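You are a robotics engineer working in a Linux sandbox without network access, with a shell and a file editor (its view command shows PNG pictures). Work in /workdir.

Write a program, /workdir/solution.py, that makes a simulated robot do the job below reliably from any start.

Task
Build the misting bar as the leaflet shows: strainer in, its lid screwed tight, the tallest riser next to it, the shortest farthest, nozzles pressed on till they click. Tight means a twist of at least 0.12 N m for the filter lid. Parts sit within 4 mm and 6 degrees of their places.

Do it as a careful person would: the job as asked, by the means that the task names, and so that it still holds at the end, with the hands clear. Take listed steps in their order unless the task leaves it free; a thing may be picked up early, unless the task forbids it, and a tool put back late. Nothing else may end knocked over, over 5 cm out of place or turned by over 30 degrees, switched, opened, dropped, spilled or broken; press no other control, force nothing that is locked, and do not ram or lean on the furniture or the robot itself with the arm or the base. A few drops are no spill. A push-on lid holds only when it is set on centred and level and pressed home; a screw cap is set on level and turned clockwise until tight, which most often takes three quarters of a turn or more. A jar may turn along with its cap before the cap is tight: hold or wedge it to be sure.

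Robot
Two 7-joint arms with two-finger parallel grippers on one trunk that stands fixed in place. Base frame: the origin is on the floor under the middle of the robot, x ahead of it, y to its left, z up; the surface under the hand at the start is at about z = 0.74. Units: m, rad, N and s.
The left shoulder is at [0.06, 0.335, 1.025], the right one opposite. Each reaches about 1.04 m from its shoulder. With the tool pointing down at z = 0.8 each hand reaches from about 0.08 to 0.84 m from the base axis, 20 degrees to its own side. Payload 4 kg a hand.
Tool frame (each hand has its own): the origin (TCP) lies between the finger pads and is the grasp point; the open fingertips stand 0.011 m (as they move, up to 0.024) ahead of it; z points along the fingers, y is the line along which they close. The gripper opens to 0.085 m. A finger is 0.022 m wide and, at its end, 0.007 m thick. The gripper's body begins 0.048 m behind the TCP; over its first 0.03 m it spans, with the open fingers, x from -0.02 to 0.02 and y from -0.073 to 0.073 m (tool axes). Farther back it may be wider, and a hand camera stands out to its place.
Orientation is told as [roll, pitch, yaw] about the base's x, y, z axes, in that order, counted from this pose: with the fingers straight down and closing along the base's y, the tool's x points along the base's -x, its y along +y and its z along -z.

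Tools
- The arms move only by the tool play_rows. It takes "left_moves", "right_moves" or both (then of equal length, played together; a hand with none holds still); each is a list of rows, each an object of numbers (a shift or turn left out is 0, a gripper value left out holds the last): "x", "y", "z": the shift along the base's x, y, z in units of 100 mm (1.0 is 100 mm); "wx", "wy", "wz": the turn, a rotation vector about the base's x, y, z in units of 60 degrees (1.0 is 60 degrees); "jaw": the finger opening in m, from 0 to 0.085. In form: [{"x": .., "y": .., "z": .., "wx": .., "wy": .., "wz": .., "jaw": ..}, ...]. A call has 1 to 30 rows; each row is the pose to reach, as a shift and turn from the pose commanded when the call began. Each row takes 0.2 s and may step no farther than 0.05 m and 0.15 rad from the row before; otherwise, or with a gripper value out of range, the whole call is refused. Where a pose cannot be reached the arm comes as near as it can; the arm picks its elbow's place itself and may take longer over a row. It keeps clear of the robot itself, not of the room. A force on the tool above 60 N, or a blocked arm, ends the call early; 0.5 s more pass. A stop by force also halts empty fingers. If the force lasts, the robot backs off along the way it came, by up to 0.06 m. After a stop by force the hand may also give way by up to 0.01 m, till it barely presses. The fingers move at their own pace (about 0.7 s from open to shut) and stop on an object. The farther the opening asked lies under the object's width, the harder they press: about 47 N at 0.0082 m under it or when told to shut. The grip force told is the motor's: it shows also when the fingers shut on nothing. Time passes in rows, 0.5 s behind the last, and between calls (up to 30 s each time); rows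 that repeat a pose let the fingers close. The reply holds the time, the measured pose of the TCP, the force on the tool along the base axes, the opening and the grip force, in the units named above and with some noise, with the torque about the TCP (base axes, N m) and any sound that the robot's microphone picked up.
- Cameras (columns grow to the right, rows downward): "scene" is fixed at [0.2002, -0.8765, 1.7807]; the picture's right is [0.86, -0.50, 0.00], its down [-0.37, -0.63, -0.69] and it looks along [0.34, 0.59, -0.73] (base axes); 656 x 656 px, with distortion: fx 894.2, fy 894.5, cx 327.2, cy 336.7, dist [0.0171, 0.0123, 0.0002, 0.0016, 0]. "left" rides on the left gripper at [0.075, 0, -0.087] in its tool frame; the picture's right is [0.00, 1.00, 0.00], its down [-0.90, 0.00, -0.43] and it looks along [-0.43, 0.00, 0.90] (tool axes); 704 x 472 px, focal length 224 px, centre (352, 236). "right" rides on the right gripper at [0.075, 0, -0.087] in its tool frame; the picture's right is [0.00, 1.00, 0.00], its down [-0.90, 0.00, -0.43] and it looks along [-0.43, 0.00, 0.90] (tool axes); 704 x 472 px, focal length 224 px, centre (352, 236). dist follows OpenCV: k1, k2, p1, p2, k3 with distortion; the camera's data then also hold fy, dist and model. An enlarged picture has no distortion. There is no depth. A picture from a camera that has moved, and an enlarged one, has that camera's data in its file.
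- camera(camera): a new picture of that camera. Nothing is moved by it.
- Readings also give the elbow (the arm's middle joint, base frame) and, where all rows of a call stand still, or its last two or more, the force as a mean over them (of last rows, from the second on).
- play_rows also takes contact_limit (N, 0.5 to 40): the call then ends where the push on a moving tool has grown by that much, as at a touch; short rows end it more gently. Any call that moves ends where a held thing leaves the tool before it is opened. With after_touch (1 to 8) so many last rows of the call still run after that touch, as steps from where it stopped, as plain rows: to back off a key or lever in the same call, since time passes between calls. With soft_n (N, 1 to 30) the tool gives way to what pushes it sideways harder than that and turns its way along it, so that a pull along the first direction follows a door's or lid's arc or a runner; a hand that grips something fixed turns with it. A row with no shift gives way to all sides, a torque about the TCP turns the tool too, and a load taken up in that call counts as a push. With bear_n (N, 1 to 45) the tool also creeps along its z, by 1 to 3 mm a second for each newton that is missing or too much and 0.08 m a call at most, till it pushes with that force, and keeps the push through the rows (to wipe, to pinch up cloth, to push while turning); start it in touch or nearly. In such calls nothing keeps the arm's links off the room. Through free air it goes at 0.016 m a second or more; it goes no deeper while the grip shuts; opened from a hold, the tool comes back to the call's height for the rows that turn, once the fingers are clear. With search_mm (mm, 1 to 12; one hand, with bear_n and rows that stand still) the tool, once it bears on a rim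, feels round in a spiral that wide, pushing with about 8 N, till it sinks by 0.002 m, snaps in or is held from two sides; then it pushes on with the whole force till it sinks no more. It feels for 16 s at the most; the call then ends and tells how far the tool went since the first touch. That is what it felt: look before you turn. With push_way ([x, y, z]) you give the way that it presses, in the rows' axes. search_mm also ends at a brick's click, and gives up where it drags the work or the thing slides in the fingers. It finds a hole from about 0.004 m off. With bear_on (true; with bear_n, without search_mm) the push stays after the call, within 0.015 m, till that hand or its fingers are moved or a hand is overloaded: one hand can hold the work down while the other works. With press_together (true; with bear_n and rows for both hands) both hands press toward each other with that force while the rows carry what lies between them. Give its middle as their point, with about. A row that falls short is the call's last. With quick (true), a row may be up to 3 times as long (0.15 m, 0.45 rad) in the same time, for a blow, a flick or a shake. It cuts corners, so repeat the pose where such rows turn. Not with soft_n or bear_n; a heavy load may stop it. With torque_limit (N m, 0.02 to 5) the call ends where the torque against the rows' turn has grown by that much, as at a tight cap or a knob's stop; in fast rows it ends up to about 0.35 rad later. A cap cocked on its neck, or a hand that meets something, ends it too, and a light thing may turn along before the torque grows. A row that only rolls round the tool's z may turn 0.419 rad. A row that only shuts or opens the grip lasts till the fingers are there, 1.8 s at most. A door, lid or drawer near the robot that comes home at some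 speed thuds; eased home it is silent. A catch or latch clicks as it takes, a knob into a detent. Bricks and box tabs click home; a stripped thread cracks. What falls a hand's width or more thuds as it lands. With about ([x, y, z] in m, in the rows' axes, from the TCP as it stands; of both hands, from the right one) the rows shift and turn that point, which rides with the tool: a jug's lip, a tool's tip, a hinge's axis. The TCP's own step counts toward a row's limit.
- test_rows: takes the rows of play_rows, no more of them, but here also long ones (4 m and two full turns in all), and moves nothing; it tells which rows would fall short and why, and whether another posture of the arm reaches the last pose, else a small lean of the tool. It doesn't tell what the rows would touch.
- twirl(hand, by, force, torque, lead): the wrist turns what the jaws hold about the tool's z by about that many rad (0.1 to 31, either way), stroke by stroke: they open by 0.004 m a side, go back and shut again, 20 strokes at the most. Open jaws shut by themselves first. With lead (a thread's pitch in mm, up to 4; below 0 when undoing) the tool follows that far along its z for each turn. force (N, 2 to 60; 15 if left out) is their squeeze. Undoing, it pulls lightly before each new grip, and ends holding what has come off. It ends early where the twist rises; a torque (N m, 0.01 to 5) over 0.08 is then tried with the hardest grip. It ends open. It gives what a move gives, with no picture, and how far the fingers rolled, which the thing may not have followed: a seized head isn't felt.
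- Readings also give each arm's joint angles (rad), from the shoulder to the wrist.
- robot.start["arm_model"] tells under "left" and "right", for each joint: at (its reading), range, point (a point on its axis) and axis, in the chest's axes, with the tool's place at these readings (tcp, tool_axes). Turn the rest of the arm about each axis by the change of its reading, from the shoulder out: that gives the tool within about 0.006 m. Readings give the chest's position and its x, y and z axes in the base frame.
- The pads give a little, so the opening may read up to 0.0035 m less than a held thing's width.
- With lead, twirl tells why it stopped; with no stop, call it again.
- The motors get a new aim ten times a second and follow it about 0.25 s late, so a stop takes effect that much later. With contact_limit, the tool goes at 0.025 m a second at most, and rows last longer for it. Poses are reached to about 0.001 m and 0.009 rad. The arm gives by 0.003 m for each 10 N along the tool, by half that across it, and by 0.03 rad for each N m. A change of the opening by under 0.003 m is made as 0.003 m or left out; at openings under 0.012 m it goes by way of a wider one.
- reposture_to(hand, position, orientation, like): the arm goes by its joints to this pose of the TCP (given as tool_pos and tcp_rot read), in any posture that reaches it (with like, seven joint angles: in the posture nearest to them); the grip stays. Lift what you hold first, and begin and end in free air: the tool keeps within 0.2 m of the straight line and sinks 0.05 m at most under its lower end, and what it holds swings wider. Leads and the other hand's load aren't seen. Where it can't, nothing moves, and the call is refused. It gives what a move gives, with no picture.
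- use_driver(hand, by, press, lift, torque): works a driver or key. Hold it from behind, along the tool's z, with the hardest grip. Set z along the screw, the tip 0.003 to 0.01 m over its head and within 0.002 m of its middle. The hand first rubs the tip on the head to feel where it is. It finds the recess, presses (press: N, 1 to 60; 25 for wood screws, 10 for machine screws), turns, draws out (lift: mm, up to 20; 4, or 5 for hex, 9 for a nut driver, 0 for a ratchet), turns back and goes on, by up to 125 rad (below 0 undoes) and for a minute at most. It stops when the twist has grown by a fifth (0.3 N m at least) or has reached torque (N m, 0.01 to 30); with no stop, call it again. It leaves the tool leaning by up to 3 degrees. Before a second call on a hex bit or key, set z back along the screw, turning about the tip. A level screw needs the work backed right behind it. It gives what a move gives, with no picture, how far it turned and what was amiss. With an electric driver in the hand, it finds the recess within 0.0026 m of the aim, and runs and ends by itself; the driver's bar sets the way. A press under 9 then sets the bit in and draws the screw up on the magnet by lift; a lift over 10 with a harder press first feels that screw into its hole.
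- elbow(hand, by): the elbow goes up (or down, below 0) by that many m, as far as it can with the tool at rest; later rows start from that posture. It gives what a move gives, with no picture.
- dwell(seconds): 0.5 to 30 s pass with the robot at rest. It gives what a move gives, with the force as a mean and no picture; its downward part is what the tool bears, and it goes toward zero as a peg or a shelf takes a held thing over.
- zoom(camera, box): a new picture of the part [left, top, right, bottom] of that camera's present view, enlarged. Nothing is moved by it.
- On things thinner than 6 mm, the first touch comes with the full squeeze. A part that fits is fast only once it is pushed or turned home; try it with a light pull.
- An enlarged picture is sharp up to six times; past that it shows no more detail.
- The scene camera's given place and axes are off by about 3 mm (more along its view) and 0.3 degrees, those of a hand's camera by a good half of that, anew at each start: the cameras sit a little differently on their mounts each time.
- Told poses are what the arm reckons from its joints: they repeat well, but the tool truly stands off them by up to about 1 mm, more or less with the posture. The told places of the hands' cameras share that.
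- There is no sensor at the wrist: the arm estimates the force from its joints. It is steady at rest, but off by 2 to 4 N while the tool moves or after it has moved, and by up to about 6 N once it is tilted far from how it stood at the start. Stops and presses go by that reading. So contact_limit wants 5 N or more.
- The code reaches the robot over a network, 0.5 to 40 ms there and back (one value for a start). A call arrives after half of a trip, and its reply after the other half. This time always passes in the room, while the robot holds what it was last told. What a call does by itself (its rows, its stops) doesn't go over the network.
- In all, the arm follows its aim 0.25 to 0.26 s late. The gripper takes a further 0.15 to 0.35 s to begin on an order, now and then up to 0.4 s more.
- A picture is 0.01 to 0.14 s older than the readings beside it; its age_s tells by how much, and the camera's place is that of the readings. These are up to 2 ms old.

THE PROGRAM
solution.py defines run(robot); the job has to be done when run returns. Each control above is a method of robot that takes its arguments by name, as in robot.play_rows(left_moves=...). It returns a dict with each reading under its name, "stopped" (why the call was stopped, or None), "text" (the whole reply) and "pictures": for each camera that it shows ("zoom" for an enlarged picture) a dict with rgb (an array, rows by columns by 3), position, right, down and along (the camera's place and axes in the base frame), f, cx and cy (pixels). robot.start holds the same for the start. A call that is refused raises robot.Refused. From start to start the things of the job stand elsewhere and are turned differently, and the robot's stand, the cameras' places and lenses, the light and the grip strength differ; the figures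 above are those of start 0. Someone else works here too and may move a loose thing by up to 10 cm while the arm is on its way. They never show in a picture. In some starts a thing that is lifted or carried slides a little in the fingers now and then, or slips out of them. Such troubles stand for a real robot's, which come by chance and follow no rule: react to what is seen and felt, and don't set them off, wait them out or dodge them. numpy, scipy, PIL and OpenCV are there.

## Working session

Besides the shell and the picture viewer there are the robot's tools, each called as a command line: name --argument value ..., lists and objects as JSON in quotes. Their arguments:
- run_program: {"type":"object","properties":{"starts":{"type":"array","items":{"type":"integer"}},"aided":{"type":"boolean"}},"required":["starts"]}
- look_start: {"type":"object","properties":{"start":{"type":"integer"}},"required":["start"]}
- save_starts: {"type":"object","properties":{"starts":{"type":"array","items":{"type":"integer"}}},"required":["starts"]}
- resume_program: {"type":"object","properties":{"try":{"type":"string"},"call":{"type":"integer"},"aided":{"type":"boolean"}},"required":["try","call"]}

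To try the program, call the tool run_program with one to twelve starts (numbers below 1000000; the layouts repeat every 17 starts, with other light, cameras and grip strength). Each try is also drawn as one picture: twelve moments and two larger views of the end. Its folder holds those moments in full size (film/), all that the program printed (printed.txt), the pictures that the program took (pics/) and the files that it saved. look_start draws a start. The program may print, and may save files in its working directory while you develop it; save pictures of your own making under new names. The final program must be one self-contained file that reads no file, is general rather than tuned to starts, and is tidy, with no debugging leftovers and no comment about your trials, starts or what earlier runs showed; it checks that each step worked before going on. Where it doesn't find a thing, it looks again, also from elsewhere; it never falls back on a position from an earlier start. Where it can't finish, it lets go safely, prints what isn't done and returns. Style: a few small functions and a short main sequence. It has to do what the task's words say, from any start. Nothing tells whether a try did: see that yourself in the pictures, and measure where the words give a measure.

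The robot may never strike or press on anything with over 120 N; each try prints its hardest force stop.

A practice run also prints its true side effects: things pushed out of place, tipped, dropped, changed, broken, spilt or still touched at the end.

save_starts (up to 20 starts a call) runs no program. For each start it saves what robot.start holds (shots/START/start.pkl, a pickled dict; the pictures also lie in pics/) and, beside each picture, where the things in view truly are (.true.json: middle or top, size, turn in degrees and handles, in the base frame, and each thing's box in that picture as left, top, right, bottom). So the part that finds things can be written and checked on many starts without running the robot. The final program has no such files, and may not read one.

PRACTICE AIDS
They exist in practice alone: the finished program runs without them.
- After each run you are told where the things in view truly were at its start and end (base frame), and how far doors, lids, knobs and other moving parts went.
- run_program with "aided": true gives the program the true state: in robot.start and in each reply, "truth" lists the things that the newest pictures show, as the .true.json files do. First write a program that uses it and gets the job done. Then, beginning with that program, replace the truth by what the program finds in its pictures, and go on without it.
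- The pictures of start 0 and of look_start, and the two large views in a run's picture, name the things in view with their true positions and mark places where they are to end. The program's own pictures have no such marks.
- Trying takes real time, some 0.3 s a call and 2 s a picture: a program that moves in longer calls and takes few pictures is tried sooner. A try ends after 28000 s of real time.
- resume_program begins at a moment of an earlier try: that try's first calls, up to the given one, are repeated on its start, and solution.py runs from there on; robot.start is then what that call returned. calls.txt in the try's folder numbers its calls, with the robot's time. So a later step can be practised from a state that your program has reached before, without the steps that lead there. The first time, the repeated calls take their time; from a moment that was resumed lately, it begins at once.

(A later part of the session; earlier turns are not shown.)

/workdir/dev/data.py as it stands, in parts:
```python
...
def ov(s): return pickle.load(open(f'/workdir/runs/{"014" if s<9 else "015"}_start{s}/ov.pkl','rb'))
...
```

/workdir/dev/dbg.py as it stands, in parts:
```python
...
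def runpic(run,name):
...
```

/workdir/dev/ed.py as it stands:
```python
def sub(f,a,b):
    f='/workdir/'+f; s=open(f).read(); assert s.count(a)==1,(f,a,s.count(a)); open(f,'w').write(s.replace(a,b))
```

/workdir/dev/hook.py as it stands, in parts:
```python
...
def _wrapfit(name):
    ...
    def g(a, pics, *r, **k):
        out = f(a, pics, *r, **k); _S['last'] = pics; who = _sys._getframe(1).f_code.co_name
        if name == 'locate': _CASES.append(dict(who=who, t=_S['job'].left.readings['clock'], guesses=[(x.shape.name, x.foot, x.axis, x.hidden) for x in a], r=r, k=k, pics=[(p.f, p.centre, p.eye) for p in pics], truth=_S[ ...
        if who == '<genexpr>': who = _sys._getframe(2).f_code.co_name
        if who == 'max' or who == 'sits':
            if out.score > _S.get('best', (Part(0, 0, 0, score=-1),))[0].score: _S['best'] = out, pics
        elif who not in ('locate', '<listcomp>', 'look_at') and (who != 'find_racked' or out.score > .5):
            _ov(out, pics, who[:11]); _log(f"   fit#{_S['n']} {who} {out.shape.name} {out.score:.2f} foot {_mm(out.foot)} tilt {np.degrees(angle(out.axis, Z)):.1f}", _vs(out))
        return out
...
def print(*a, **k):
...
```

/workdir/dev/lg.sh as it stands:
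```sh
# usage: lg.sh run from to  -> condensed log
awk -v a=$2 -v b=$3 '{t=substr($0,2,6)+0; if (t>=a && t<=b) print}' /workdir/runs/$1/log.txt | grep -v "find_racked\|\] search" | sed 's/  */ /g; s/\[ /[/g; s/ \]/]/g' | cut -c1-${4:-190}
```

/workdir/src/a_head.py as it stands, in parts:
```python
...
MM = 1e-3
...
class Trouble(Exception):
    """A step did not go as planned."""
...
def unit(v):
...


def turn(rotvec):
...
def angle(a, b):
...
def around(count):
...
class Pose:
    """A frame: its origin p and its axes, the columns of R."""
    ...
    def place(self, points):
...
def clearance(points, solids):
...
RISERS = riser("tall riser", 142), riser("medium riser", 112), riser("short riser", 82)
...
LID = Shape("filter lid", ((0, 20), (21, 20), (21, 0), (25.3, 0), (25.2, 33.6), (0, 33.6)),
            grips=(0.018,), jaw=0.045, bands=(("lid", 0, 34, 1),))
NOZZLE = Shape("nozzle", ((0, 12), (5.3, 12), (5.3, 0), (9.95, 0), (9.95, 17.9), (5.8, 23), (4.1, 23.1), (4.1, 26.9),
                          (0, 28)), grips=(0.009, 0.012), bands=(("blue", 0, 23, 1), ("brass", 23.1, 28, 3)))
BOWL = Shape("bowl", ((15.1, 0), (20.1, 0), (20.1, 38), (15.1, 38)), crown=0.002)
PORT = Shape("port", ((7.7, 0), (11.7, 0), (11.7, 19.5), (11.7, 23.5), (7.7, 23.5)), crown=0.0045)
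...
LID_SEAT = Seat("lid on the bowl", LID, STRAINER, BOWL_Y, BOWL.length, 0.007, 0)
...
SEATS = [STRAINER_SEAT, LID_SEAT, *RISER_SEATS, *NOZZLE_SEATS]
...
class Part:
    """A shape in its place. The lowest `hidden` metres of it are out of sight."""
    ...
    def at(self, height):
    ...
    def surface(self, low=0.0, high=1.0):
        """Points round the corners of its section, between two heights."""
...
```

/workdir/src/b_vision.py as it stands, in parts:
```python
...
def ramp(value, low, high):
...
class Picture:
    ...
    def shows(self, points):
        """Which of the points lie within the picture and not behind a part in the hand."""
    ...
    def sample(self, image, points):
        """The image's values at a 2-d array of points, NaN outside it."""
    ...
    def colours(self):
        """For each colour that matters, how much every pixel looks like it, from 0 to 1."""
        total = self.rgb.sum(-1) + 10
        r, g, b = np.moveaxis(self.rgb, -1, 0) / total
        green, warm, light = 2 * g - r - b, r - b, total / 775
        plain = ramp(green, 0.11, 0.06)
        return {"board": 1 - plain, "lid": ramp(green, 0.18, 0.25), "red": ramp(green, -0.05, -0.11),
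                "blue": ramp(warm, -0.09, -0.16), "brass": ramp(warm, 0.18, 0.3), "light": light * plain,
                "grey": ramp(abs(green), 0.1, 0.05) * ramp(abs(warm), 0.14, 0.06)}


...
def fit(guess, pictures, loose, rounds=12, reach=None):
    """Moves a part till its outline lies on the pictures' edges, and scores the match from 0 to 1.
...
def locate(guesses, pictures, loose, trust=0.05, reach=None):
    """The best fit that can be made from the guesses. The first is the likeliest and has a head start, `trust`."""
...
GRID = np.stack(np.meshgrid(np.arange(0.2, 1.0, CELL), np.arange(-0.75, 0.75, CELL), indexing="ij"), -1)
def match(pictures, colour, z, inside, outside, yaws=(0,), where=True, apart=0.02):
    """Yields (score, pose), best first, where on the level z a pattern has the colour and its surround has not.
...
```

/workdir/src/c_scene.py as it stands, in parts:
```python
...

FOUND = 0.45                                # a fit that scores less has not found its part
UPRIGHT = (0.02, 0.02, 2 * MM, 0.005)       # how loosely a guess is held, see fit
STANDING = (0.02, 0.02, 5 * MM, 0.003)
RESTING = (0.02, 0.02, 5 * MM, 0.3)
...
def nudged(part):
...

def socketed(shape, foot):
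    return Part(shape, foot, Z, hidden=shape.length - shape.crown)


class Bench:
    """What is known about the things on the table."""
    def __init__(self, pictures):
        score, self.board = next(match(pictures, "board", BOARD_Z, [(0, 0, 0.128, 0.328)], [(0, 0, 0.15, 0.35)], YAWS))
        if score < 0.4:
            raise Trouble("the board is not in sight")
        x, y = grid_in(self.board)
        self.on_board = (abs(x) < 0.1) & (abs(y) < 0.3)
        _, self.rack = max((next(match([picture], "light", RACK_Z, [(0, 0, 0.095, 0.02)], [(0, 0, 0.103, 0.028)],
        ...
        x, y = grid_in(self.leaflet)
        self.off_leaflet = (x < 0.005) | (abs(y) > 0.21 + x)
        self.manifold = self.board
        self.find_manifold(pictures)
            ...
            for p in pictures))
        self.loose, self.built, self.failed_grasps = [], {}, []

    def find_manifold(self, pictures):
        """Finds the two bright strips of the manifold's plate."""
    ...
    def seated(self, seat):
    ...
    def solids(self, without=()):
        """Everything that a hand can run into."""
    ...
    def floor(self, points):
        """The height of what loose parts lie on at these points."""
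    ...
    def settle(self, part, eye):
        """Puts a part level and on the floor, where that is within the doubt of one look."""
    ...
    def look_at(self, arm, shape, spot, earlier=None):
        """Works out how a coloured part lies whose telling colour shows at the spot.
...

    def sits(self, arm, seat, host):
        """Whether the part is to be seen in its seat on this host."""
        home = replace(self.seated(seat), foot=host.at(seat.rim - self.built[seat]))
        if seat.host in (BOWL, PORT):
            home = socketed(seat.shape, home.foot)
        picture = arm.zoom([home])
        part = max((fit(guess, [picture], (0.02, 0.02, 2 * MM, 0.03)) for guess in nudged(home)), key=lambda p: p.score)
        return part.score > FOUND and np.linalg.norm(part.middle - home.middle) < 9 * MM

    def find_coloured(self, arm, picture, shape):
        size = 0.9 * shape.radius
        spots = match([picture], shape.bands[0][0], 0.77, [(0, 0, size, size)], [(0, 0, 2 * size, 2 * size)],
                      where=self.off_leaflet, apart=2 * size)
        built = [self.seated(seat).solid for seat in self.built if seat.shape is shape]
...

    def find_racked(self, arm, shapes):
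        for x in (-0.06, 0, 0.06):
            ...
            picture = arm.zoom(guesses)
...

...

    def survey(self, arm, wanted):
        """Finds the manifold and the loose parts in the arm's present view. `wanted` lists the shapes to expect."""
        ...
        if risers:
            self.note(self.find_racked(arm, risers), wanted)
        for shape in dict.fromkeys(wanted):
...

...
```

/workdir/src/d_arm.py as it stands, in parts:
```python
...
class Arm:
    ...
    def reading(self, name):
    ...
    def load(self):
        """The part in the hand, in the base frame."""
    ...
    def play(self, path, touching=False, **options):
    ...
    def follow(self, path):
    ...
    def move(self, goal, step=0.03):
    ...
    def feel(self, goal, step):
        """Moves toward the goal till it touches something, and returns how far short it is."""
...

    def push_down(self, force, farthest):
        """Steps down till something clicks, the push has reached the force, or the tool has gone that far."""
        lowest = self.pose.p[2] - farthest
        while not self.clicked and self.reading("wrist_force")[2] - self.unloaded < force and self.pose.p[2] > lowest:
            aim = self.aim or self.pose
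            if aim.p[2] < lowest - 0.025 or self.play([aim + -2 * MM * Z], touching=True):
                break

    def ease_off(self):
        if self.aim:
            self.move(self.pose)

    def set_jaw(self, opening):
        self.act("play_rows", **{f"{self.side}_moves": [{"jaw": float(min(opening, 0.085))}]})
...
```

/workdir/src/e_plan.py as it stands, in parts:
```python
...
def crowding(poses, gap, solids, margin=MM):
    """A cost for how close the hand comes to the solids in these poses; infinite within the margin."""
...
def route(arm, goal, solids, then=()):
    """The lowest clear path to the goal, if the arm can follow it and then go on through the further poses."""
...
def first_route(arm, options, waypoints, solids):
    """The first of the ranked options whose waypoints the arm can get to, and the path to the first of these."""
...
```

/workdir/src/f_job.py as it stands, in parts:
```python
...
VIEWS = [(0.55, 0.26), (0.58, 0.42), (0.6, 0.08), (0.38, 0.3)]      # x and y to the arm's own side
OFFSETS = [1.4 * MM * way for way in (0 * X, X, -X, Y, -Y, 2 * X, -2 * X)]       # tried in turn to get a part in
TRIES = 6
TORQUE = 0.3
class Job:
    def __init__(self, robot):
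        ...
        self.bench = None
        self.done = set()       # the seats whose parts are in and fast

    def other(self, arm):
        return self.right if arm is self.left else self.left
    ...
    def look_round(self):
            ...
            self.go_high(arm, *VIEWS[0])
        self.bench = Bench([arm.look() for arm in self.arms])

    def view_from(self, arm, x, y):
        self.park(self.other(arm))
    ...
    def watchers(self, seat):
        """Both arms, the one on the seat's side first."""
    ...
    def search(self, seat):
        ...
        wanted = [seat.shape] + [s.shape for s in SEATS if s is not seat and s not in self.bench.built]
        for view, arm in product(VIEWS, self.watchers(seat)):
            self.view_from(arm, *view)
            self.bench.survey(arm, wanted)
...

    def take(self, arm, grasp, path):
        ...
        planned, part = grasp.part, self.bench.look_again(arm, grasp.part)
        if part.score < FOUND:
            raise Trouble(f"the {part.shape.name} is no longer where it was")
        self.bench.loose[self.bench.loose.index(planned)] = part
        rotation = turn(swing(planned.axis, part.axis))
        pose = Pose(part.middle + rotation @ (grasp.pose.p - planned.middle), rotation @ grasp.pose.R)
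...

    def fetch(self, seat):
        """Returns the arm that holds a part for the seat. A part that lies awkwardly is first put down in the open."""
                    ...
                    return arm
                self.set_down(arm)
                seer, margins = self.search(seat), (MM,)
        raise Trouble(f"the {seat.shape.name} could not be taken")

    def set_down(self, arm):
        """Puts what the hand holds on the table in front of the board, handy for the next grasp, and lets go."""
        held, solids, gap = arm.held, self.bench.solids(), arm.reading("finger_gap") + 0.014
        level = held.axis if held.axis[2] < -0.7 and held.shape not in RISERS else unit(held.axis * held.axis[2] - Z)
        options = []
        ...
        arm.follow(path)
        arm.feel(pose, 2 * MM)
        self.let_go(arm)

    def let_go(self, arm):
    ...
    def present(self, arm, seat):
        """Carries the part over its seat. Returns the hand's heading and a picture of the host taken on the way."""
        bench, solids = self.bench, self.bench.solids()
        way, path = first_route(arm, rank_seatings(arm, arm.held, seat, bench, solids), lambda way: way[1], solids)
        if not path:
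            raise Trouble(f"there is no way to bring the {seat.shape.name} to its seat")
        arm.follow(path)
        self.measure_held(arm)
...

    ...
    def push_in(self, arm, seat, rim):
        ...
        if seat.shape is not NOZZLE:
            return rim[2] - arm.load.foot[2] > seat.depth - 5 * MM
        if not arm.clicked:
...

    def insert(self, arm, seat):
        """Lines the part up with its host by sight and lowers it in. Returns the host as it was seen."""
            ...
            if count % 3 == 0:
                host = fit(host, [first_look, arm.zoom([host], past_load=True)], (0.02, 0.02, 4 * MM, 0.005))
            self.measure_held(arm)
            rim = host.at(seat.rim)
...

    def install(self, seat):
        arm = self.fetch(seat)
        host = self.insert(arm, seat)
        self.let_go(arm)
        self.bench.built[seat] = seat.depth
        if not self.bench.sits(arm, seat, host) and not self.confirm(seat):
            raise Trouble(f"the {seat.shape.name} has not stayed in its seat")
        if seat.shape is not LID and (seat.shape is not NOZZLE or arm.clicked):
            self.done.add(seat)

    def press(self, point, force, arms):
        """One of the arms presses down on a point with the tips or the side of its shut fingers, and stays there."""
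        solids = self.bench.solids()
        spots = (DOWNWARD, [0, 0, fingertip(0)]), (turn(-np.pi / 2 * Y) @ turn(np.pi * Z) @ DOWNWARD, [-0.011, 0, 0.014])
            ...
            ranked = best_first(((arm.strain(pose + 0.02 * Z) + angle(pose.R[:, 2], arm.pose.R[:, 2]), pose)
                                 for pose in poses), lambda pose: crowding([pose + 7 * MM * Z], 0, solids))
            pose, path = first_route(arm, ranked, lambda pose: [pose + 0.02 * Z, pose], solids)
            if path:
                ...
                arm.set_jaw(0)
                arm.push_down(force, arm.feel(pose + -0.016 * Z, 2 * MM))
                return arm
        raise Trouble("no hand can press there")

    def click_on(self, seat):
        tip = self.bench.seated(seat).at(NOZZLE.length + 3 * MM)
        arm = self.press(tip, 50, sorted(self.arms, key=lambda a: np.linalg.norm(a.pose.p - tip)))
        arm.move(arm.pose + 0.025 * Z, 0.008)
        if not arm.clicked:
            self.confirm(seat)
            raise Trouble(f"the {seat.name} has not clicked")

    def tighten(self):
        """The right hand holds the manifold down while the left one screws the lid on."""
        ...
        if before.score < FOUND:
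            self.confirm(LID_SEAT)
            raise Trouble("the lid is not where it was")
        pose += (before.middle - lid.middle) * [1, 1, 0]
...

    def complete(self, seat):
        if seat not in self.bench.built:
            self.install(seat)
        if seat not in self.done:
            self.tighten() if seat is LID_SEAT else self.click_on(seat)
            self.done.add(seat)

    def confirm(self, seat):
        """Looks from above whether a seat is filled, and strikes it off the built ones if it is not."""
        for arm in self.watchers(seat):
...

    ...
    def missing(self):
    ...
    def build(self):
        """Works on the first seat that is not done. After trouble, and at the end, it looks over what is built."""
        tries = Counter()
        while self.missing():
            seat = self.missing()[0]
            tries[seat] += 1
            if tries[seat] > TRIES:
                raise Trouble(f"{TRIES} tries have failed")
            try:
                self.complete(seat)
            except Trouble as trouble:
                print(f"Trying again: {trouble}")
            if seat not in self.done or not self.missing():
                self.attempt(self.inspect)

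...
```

View /tmp/a.png

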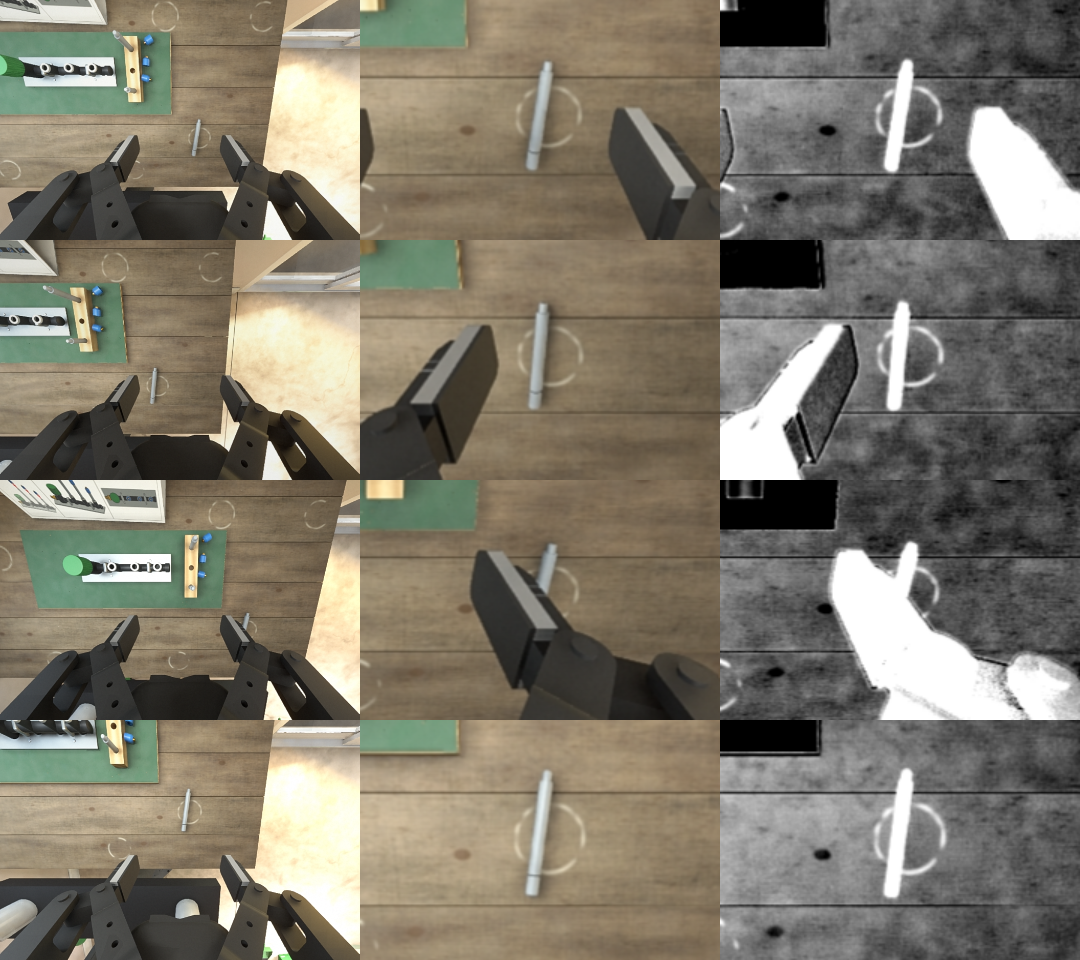

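```bash
cd /workdir && cat > dev/p1.py <<'EOF'
import sys; sys.path.insert(0,'dev')
from ed import sub
def cut(F,a,b,new):
    s=open(F).read(); i=s.index(a); j=s.index(b,i) if b else len(s); open(F,'w').write(s[:i]+new+s[j:])
# vision
sub('src/b_vision.py','''        plain = ramp(green, 0.11, 0.06)
''','''        plain = ramp(green, 0.11, 0.06)
        thin_and_cool = cv2.morphologyEx(cv2.blur(-warm - green, (3, 3)), cv2.MORPH_TOPHAT, np.ones((17, 17)))
''')
sub('src/b_vision.py','''ramp(abs(warm), 0.14, 0.06)}''','''ramp(abs(warm), 0.14, 0.06), "rod": ramp(thin_and_cool, 0.03, 0.09)}''')
C='src/c_scene.py'
sub(C,'''def socketed(''','''def swayed(part):
    """Guesses for a part that stands loosely in a hole and may lean in it."""
    ways = [4 * MM * (i * X + j * Y) for i, j in product(range(-4, 5), repeat=2) if 2 < i * i + j * j < 20]
    return nudged(part) + [replace(part, foot=part.foot + 2 * MM * unit(way),
                                   axis=unit(part.middle + way - 2 * MM * unit(way) - part.foot)) for way in ways]


def socketed(''')
sub(C,'''        self.loose, self.built, self.failed_grasps = [], {}, []
''','''        self.stands = [self.rack.place([x, 0, -0.024]) for x in (-0.06, 0, 0.06)]       # where risers may stand
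        self.loose, self.built, self.failed_grasps = [], {}, []
''')
cut(C,'    def sits(','    def find_coloured','''    def sits(self, arm, seat, host):
        """Whether the part is to be seen in its seat on this host."""
        home = replace(self.seated(seat), foot=host.at(seat.rim - self.built[seat]))
        if seat.host in (BOWL, PORT):
            home = socketed(seat.shape, home.foot)
        picture = arm.zoom([home])
        part = max((fit(guess, [picture], (0.02, 0.02, 2 * MM, 0.03)) for guess in nudged(home)), key=lambda p: p.score)
        inside = (part.surface(part.hidden) + part.middle) / 2
        coloured = all(np.nanmean(picture.sample(picture.colours[band[0]], inside[None])) > 0.3
                       for band in seat.shape.bands[:1])
        return coloured and part.score > FOUND and np.linalg.norm(part.middle - home.middle) < 9 * MM

''')
cut(C,'    def find_racked','    def survey','''    def find_standing(self, arm, shapes):
        for foot in self.stands:
            guesses = [socketed(shape, foot) for shape in shapes]
            picture = arm.zoom(guesses)
            yield max((locate(swayed(guess), [picture], UPRIGHT) for guess in guesses), key=lambda part: part.score)

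    def find_fallen(self, arm, picture, shape):
        half = shape.length / 2
        spots = match([picture], "rod", 0.754, [(0, 0, half, 0.007)], [(0, 0, half + 0.01, 0.016)],
                      around(72)[:36], self.off_leaflet, apart=0.03)
        for _, spot in takewhile(lambda found: found[0] > 0.3, islice(spots, 5)):
            sight = spot.p - picture.eye
            middle = spot.p + sight * (spot.p[2] - self.floor(spot.p) - shape.radius) / -sight[2]
            guesses = [Part(shape, middle + (slide - half) * axis, axis)
                       for slide in (0, 0.005, -0.005, 0.01, -0.01) for axis in (spot.R[:, 0], -spot.R[:, 0])]
            part = locate(guesses, [arm.zoom(guesses)], RESTING, trust=0)
            if part.score > FOUND + 0.12:
                yield self.settle(part, picture.eye)

''')
sub(C,'self.find_racked(arm, risers)','self.find_standing(arm, risers)')
# arm
cut('src/d_arm.py','    def push_down','    def ease_off','''    def push_down(self, force, farthest):
        """Steps down till something clicks, the push has reached the force, or the tool has gone that far.

        The arm bends under the push, so each step also steers the tool back onto its line.
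        """
        line, lowest = self.pose, self.pose.p[2] - farthest
        while not self.clicked and self.reading("wrist_force")[2] - self.unloaded < force and self.pose.p[2] > lowest:
            aim, bend = self.aim or self.pose, Rotation.from_matrix(line.R @ self.pose.R.T).as_rotvec()
            step = Pose(aim.p + (line.p - self.pose.p) * [0.8, 0.8, 0] - 2 * MM * Z, turn(0.8 * bend) @ aim.R)
            if aim.p[2] < lowest - 0.03 or self.play([step], touching=True):
                break

''')
F='src/f_job.py'
sub(F,'''held.axis[2] < -0.7 and held.shape not in RISERS else''','''held.axis[2] < -0.7 else''')
sub(F,'''        arm.feel(pose, 2 * MM)
        self.let_go(arm)
''','''        arm.feel(pose + -3 * MM * Z, 2 * MM)
        arm.ease_off()
        if held.shape in RISERS and arm.load.axis[2] > 0.9:
            self.bench.stands.append(arm.load.foot)
        self.let_go(arm)
''')
sub(F,'''        bench, solids = self.bench, self.bench.solids()
        way, path''','''        bench, solids = self.bench, self.bench.solids()
        behind_front = arm.pose.p[0] - bench.board.p[0] + 0.14
        if arm.load.axis[2] < 0.5 and behind_front > 0.03:      # it is turned upright over the open table
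            arm.follow(route(arm, arm.pose + -behind_front * X, solids) or [arm.pose])
        way, path''')
sub(F,'''rim[2] - arm.load.foot[2] > seat.depth - 5 * MM''','''rim[2] - arm.load.foot[2] > seat.depth / 2''')
sub(F,'''                host = fit(host, [first_look, arm.zoom([host], past_load=True)], (0.02, 0.02, 4 * MM, 0.005))
''','''                both = fit(host, [first_look, arm.zoom([host], past_load=True)], (0.02, 0.02, 4 * MM, 0.005))
                host = both if both.score > host.score - 0.15 else host
''')
cut(F,'    def install','    def press','''    def install(self, seat):
        """Puts a part in its seat, and tells whether it clicked."""
        arm = self.fetch(seat)
        try:
            host = self.insert(arm, seat)
        finally:
            self.bench.built[seat] = seat.depth     # after trouble it may be there too, till a look has shown
        self.let_go(arm)
        if not self.bench.sits(arm, seat, host):
            raise Trouble(f"the {seat.shape.name} is not to be seen in its seat")
        return arm.clicked

''')
cut(F,'    def click_on','    def tighten','''    def click_on(self, seat):
        """Presses a nozzle home with a finger."""
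        tip = self.bench.seated(seat).at(NOZZLE.length)
        arm, short = self.press(tip, 50, sorted(self.arms, key=lambda a: np.linalg.norm(a.pose.p - tip)))
        arm.move(arm.pose + 0.025 * Z, 0.008)
        if not arm.clicked and abs(short) > 2 * MM:
            raise Trouble(f"the {seat.name} has not clicked")

''')
sub(F,'''        """One of the arms presses down on a point with the tips or the side of its shut fingers, and stays there."""
''','''        """Presses down on a point with the tips or the side of shut fingers, and stays there.

        Returns the arm that does it, and how high over the point it has stopped.
        """
''')
sub(F,'''lambda pose: crowding([pose + 7 * MM * Z], 0, solids))
            pose, path = first_route(arm, ranked, lambda pose: [pose + 0.02 * Z, pose], solids)''','''lambda pose: crowding([pose + 7 * MM * Z], 0, solids))
            pose, path = first_route(arm, ranked, lambda pose: [pose + 0.025 * Z, pose], solids)''')
sub(F,'''arm.feel(pose + -0.016 * Z, 2 * MM))
                return arm
''','''arm.feel(pose + -8 * MM * Z, 2 * MM))
                return arm, arm.pose.p[2] - pose.p[2]
''')
cut(F,'    def complete','    def confirm','''    def complete(self, seat):
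        clicked = seat not in self.bench.built and self.install(seat)
        if seat.shape is LID:
            self.tighten()
        elif seat.shape is NOZZLE and not clicked:
            self.click_on(seat)
        self.done.add(seat)

''')
sub(F,'''            self.confirm(LID_SEAT)
''','')
sub(F,'''                self.set_down(arm)
            arm.held = None
''','''                self.set_down(arm)
            elif arm.held:
                self.let_go(arm)
''')
EOF
python3 dev/p1.py; sed -i 's/find_racked/find_standing/g' dev/hook.py dev/lg.sh; cat dev/t_survey.py | head -30; cat > dev/t_fall2.py <<'EOF'
import sys; sys.path.insert(0,'/workdir/dev')
from dbg import *
S=load('e')
class FA:
    def __init__(s,run,n):
        s.run,s.n=run,n; s.pic=S.Picture(runpic(run,n)); s.eye=s.pic.eye
        s.z=[]
        for f in sorted(glob.glob(f'/workdir/runs/{run}/pics/*_zoom.json')):
            d=json.load(open(f))
            if np.linalg.norm(np.array(d['position'])-s.eye)<1e-3: s.z.append(f.split('/')[-1][:-5])
    def look(s): return s.pic
    def zoom(s,parts):
        pts=np.vstack([p.surface(p.hidden) for p in parts]); best=s.pic
        for n in s.z:
            p=S.Picture(runpic(s.run,n))
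            if p.shows(pts).all() and p.f>best.f: best=p
        return best
def bench(run):
    L=sorted(glob.glob(f'/workdir/runs/{run}/pics/*_left.json'))[2]; R=sorted(glob.glob(f'/workdir/runs/{run}/pics/*_right.json'))[2]
    return S.Bench([S.Picture(runpic(run,f.split('/')[-1][:-5])) for f in (L,R)])
def show(p): return f"{p.shape.name[:2]} {p.score:.2f} {(p.at(p.shape.length/2)*1e3).round()} t{np.degrees(S.angle(p.axis,S.Z)):.0f}"
if __name__=='__main__':
    B=bench('023_start2')
    for n in ('271_right','302_right','332_right','367_right'):
        A=FA('023_start2',n); t=time.time(); print(n,[show(p) for p in B.find_fallen(A,A.pic,S.RISERS[0])],round(time.time()-t,1))
    B=bench('023_start14')
    for f in sorted(glob.glob('/workdir/runs/023_start14/pics/*_right.json'))[3:6]+sorted(glob.glob('/workdir/runs/023_start14/pics/*_left.json'))[3:5]:
        n=f.split('/')[-1][:-5]; A=FA('023_start14',n); t=time.time(); print(n,[show(p) for p in B.find_standing(A,S.RISERS)],round(time.time()-t,1),[show(p) for p in B.find_fallen(A,A.pic,S.RISERS[0])])
EOF
python3 dev/t_fall2.py
```

```text
import sys; sys.path.insert(0,'/workdir/dev')
from dbg import *
S=load('c'); ims=[]
class FA:
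    def __init__(s,c): s.c=c; s.p=S.Picture(c)
    def zoom(s,parts):
        u=s.p.project(parts[-1].middle)
        z=min(s.c['zooms'],key=lambda z:np.linalg.norm(s.p.project(np.array(z['truth']['centre']))-u))
        if np.linalg.norm(s.p.project(np.array(z['truth']['centre']))-u)>22: s.last=s.p; return s.p
        s.last=S.Picture(z); s.Z.append(s.last); return s.last
for s in range(17):
    o=ov(s); T=o['left']['truth']+o['right']['truth']
    M=np.array([t for t in T if t['name']=='mist manifold'][0]['centre'])
    P=[S.Picture(o['left']),S.Picture(o['right'])]
    t0=time.time(); B=S.Bench(P); out=[]
    for side,sh in (('left',S.STRAINER),('left',S.LID),('right',S.NOZZLE)):
        A=FA(o[side]); A.Z=[]
        for p in B.find_coloured(A,A.p,sh):
            t=min(T,key=lambda t:np.linalg.norm(t['centre']-p.middle)); e=(p.middle-t['centre'])*1e3
            if np.linalg.norm(e)>30: out.append(f'FP {sh.name[:3]} {p.score:.2f} {p.middle[:2].round(2)}'); continue
            out.append(f"{sh.name[:3]} {p.score:.2f} {e.round().astype(int)} {np.degrees(S.angle(p.axis,S.Z)):.0f}/{t['tilt']}")
            z=min(A.Z,key=lambda z:np.linalg.norm(z.project(p.middle)-[352,236]))
            ims.append(label(overlay(S,z,[p],1.3,size=110),f'{s} {p.score:.2f}'))
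    print(s,'|'.join(out),round(time.time()-t0,1))
sheet(ims,13)
271_right ['ta 0.85 [ 458. -323.  747.] t90', 'ta 0.70 [ 472. -325.  747.] t90', 'ta 0.73 [ 435. -320.  747.] t90', 'ta 0.62 [ 804. -668.  747.] t90', 'ta 0.62 [ 752. -113.  759.] t90'] 4.9
302_right ['ta 0.85 [ 457. -321.  747.] t90', 'ta 0.81 [ 440. -319.  747.] t90', 'ta 0.66 [ 479. -324.  747.] t90', 'ta 0.70 [ 823. -774.  747.] t90'] 4.6
332_right [] 3.0
367_right ['ta 0.89 [ 459. -322.  747.] t90', 'ta 0.69 [ 430. -319.  747.] t90', 'ta 0.68 [ 477. -325.  747.] t90', 'ta 0.71 [ 700. -696.  747.] t90'] 3.9
137_right ['sh 0.78 [ 573. -163.  798.] t0', 'ta 0.77 [ 638. -158.  830.] t6', 'me 0.73 [ 693. -164.  813.] t0'] 6.2 ['ta 0.62 [ 235. -696.  747.] t90', 'ta 0.61 [ 243. -690.  747.] t90']
182_right ['sh 0.80 [ 573. -163.  798.] t0', 'ta 0.75 [ 638. -158.  830.] t6', 'me 0.75 [ 693. -164.  814.] t0'] 5.9 []
225_right ['sh 0.79 [ 573. -164.  798.] t0', 'ta 0.74 [ 638. -158.  829.] t6', 'me 0.74 [ 693. -164.  813.] t0'] 5.7 ['ta 0.60 [ 215. -706.  747.] t90', 'ta 0.62 [404. -30. 747.] t90']
012_left ['sh 0.71 [ 573. -170.  797.] t0', 'me 0.59 [ 633. -164.  812.] t0', 'sh 0.58 [ 688. -151.  796.] t12'] 5.2 ['ta 0.73 [ 639. -261.  759.] t90', 'ta 0.74 [ 708. -246.  769.] t82', 'ta 0.75 [ 642. -286.  769.] t82', 'ta 0.58 [ 569. -213.  759.] t90']
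061_left ['sh 0.72 [ 573. -169.  797.] t0', 'sh 0.65 [ 631. -153.  797.] t8', 'me 0.55 [ 690. -156.  811.] t8'] 4.9 ['ta 0.75 [ 639. -258.  759.] t90', 'ta 0.72 [ 708. -246.  768.] t83', 'ta 0.78 [ 642. -296.  759.] t90', 'ta 0.59 [ 570. -213.  759.] t90']
```

```bash
cd /workdir && cat >> dev/ed.py <<'EOF'
def cut(F,a,b,new):
    F='/workdir/'+F; s=open(F).read(); i=s.index(a); j=s.index(b,i) if b else len(s); open(F,'w').write(s[:i]+new+s[j:])
EOF
cat > dev/p1.py <<'EOF'
import sys; sys.path.insert(0,'dev')
from ed import sub,cut
C='src/c_scene.py'
sub(C,'''FOUND = 0.45                                # a fit that scores less has not found its part
''','''FOUND, SURE = 0.45, 0.62                    # the score a fit needs; SURE where no colour backs it up
''')
sub(C,'''    return nudged(part) + [replace(part, foot=part.foot + 2 * MM * unit(way),
                                   axis=unit(part.middle + way - 2 * MM * unit(way) - part.foot)) for way in ways]
''','''    feet = [part.foot + 2 * MM * unit(way) for way in ways]
    return [replace(part, foot=foot, axis=unit(part.middle + way - foot)) for way, foot in zip(ways, feet)]


def likeliest(parts):
    return max(parts, key=lambda part: part.score)
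''')
sub(C,'''        part = max((fit(guess, [picture], (0.02, 0.02, 2 * MM, 0.03)) for guess in nudged(home)), key=lambda p: p.score)
''','''        part = likeliest(fit(guess, [picture], (0.02, 0.02, 2 * MM, 0.03)) for guess in nudged(home))
''')
sub(C,'''        self.off_leaflet = (x < 0.005) | (abs(y) > 0.21 + x)
''','''        self.on_table = ((x < 0.005) | (abs(y) > 0.21 + x)) & (GRID[..., 0] > 0.3) & (abs(GRID[..., 1]) < 0.65)
''')
cut(C,'    def find_coloured',None,'''    def spots(self, picture, matches, known):
        """The first few matches, but not those that a known part accounts for."""
        for _, spot in takewhile(lambda found: found[0] > 0.25, islice(matches, 8)):
            if clearance(np.linspace(spot.p, picture.eye, 200), [part.solid for part in known]) > 4 * MM:
                yield spot

    def find_coloured(self, arm, picture, shape):
        size = 0.9 * shape.radius
        matches = match([picture], shape.bands[0][0], 0.77, [(0, 0, size, size)], [(0, 0, 2 * size, 2 * size)],
                        where=self.on_table, apart=2 * size)
        for spot in self.spots(picture, matches, [self.seated(seat) for seat in self.built if seat.shape is shape]):
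            yield self.look_at(arm, shape, spot.p)

    def find_standing(self, arm, shapes, foot):
        guesses = [socketed(shape, foot) for shape in shapes]
        picture = arm.zoom(guesses)
        for spread in nudged, swayed:
            part = likeliest(locate(spread(guess), [picture], UPRIGHT) for guess in guesses)
            if part.score > SURE:
                return [part]
        return []

    def find_fallen(self, arm, picture, shape):
        half = shape.length / 2
        matches = match([picture], "rod", 0.754, [(0, 0, half, 0.007)], [(0, 0, half + 0.01, 0.016)],
                        around(72)[:36], self.on_table, apart=0.04)
        others = [part for part in [*self.loose, *map(self.seated, self.built)] if part.shape in RISERS]
        for spot in self.spots(picture, matches, others):
            sight = spot.p - picture.eye
            middle = spot.p + sight * (spot.p[2] - self.floor(spot.p) - shape.radius) / -sight[2]
            guesses = [Part(shape, middle + (slide - half) * axis, axis)
                       for slide in (0, 0.005, -0.005, 0.01, -0.01) for axis in (spot.R[:, 0], -spot.R[:, 0])]
            part = locate(guesses, [arm.zoom(guesses)], RESTING, trust=0)
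            if part.score > SURE + 0.05:
                yield self.settle(part, picture.eye)

    def survey(self, arm, wanted):
        """Finds the manifold and the loose parts in the arm's present view. `wanted` lists the shapes to expect.

        Standing risers are told apart only from close by; those far off are left as they are known.
        """
        def close(point):
            return np.linalg.norm((point - arm.eye)[:2]) < 0.25

        picture, risers = arm.look(), [shape for shape in RISERS if shape in wanted]
        self.find_manifold([picture])
        self.loose = [part for part in self.loose if part.hidden > 0 and not close(part.foot)]
        self.note((part for foot in self.stands if risers and close(foot)
                   for part in self.find_standing(arm, risers, foot)), wanted)
        for shape in dict.fromkeys(wanted):
            if shape.bands:
                self.note(self.find_coloured(arm, picture, shape), wanted)
            elif shape is wanted[0] and not self.having(shape):
                self.note(self.find_fallen(arm, picture, shape), wanted)

    def note(self, parts, wanted):
        for part in sorted(parts, key=lambda p: -p.score):
            if (part.score > FOUND and len(self.having(part.shape)) < wanted.count(part.shape)
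                    and clearance(part.middle, [other.solid for other in self.loose]) > 0):
                self.loose.append(part)

    def having(self, shape):
        return [part for part in self.loose if part.shape is shape]


''')
F='src/f_job.py'
sub(F,'''        self.bench = Bench([arm.look() for arm in self.arms])
''','''        self.bench = Bench([arm.look() for arm in self.arms])
        self.bench.survey(self.right, [seat.shape for seat in SEATS])
''')
sub(F,'''        for view, arm in product(VIEWS, self.watchers(seat)):
''','''        first = self.tries[seat] // 2 % len(VIEWS)
        for arm, view in product(self.watchers(seat), VIEWS[first:] + VIEWS[:first]):
''')
sub(F,'''        self.done = set()       # the seats whose parts are in and fast
''','''        self.done = set()       # the seats whose parts are in and fast
        self.tries = Counter()  # how often the work on a seat has been taken up before
''')
sub(F,'''        tries = Counter()
        while self.missing():
            seat = self.missing()[0]
            tries[seat] += 1
            if tries[seat] > TRIES:
                raise Trouble(f"{TRIES} tries have failed")
            try:
                self.complete(seat)
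            except Trouble as trouble:
                print(f"Trying again: {trouble}")
''','''        while self.missing():
            seat = self.missing()[0]
            if self.tries[seat] == TRIES:
                raise Trouble(f"{TRIES} tries have failed")
            try:
                self.complete(seat)
            except Trouble as trouble:
                print(f"Trying again: {trouble}")
            self.tries[seat] += 1
''')
sub(F,'TRIES = 6','TRIES = 8')
sub(F,'''        if part.score < FOUND:
            raise Trouble(f"the {part.shape.name} is no longer where it was")
        self.bench.loose[self.bench.loose.index(planned)] = part
''','''        self.bench.loose.remove(planned)
        if part.score < FOUND:
            raise Trouble(f"the {part.shape.name} is no longer where it was")
        self.bench.loose.append(part)
''')
EOF
python3 dev/p1.py; grep -n off_leaflet src/*.py; cat > dev/t_stand.py <<'EOF'
import sys; sys.path.insert(0,'/workdir/dev')
from dbg import *
S=load('c')
class FA:
    def __init__(s,c): s.c=c; s.p=S.Picture(c); s.eye=s.p.eye
    def zoom(s,parts):
        pts=np.vstack([p.surface(p.hidden) for p in parts]); best=s.p
        for z in s.c['zooms']:
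            p=S.Picture(z)
            if 'riser' in z['truth']['name'] and np.linalg.norm(np.array(z['truth']['centre'])[:2]-parts[0].foot[:2])<.02: best=p
        return best
for s in range(17):
    o=ov(s); B=S.Bench([S.Picture(o['left']),S.Picture(o['right'])]); A=FA(o['right']); out=[]
    for k,f in enumerate(B.stands):
        true=[S.RISERS[2],S.RISERS[0],S.RISERS[1]][k]
        out.append(''.join(f'{p.shape.name[:2]} {p.score:.2f}' for p in B.find_standing(A,S.RISERS,f))+' wrong:'+''.join(f'{p.shape.name[:2]} {p.score:.2f}' for p in B.find_standing(A,[r for r in S.RISERS if r is not true],f)))
    print(s,' | '.join(out),flush=True)
EOF
python3 dev/t_stand.py
```

```text
0 sh 0.83 wrong: | ta 0.78 wrong: | me 0.78 wrong:
1 sh 0.79 wrong: | ta 0.76 wrong: | me 0.74 wrong:
2 sh 0.79 wrong: | ta 0.80 wrong: | me 0.78 wrong:
3 sh 0.72 wrong: | ta 0.66 wrong: | me 0.64 wrong:
4 sh 0.77 wrong: | ta 0.71 wrong: | me 0.72 wrong:
5 sh 0.73 wrong: | ta 0.75 wrong: | me 0.75 wrong:
6 sh 0.74 wrong: | ta 0.75 wrong: | me 0.76 wrong:
7 sh 0.77 wrong: | ta 0.77 wrong: | me 0.75 wrong:
8 sh 0.74 wrong: | ta 0.67 wrong: | me 0.71 wrong:
9 sh 0.75 wrong: | ta 0.72 wrong: | me 0.71 wrong:
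10 sh 0.77 wrong: | ta 0.72 wrong: | me 0.74 wrong:
11 sh 0.72 wrong: | ta 0.66 wrong: | me 0.67 wrong:
12 sh 0.71 wrong: | ta 0.70 wrong: | me 0.73 wrong:
13 sh 0.76 wrong: | ta 0.72 wrong: | me 0.74 wrong:
14 sh 0.77 wrong: | ta 0.77 wrong: | me 0.75 wrong:
15 sh 0.80 wrong: | ta 0.75 wrong: | me 0.80 wrong:
16 sh 0.74 wrong: | ta 0.69 wrong: | me 0.72 wrong:
```

```bash
cd /workdir && cat > /tmp/t.py <<'EOF'
s=open('/workdir/dev/t_stand.py').read()
i=s.index("        out.append(")
s=s[:i]+'''        g=[S.socketed(r,f) for r in S.RISERS if r is not true]; pic=A.zoom(g)
        out.append('/'.join('%.2f'%S.likeliest(S.locate(sp(x),[pic],S.UPRIGHT) for x in g).score for sp in (S.nudged,S.swayed)))
    print(s,' | '.join(out),flush=True)
'''
exec(s)
EOF
python3 /tmp/t.py
```

```text
0 0.39/0.41 | 0.50/0.51 | 0.34/0.51
1 0.37/0.50 | 0.45/0.47 | 0.35/0.45
2 0.11/0.43 | 0.31/0.34 | 0.26/0.39
3 0.38/0.45 | 0.32/0.45 | 0.31/0.45
4 0.32/0.49 | 0.36/0.49 | 0.32/0.42
5 0.14/0.44 | 0.36/0.41 | 0.28/0.43
6 0.36/0.39 | 0.40/0.46 | 0.34/0.45
7 0.16/0.40 | 0.32/0.49 | 0.33/0.40
8 0.43/0.41 | 0.36/0.46 | 0.30/0.45
9 0.32/0.44 | 0.38/0.48 | 0.36/0.47
10 0.36/0.43 | 0.33/0.48 | 0.35/0.45
11 0.41/0.42 | 0.38/0.46 | 0.33/0.43
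12 0.32/0.46 | 0.33/0.46 | 0.32/0.45
13 0.35/0.50 | 0.37/0.51 | 0.33/0.48
14 0.27/0.39 | 0.39/0.50 | 0.28/0.48
15 0.44/0.43 | 0.47/0.47 | 0.38/0.48
16 0.36/0.47 | 0.35/0.48 | 0.27/0.41
```

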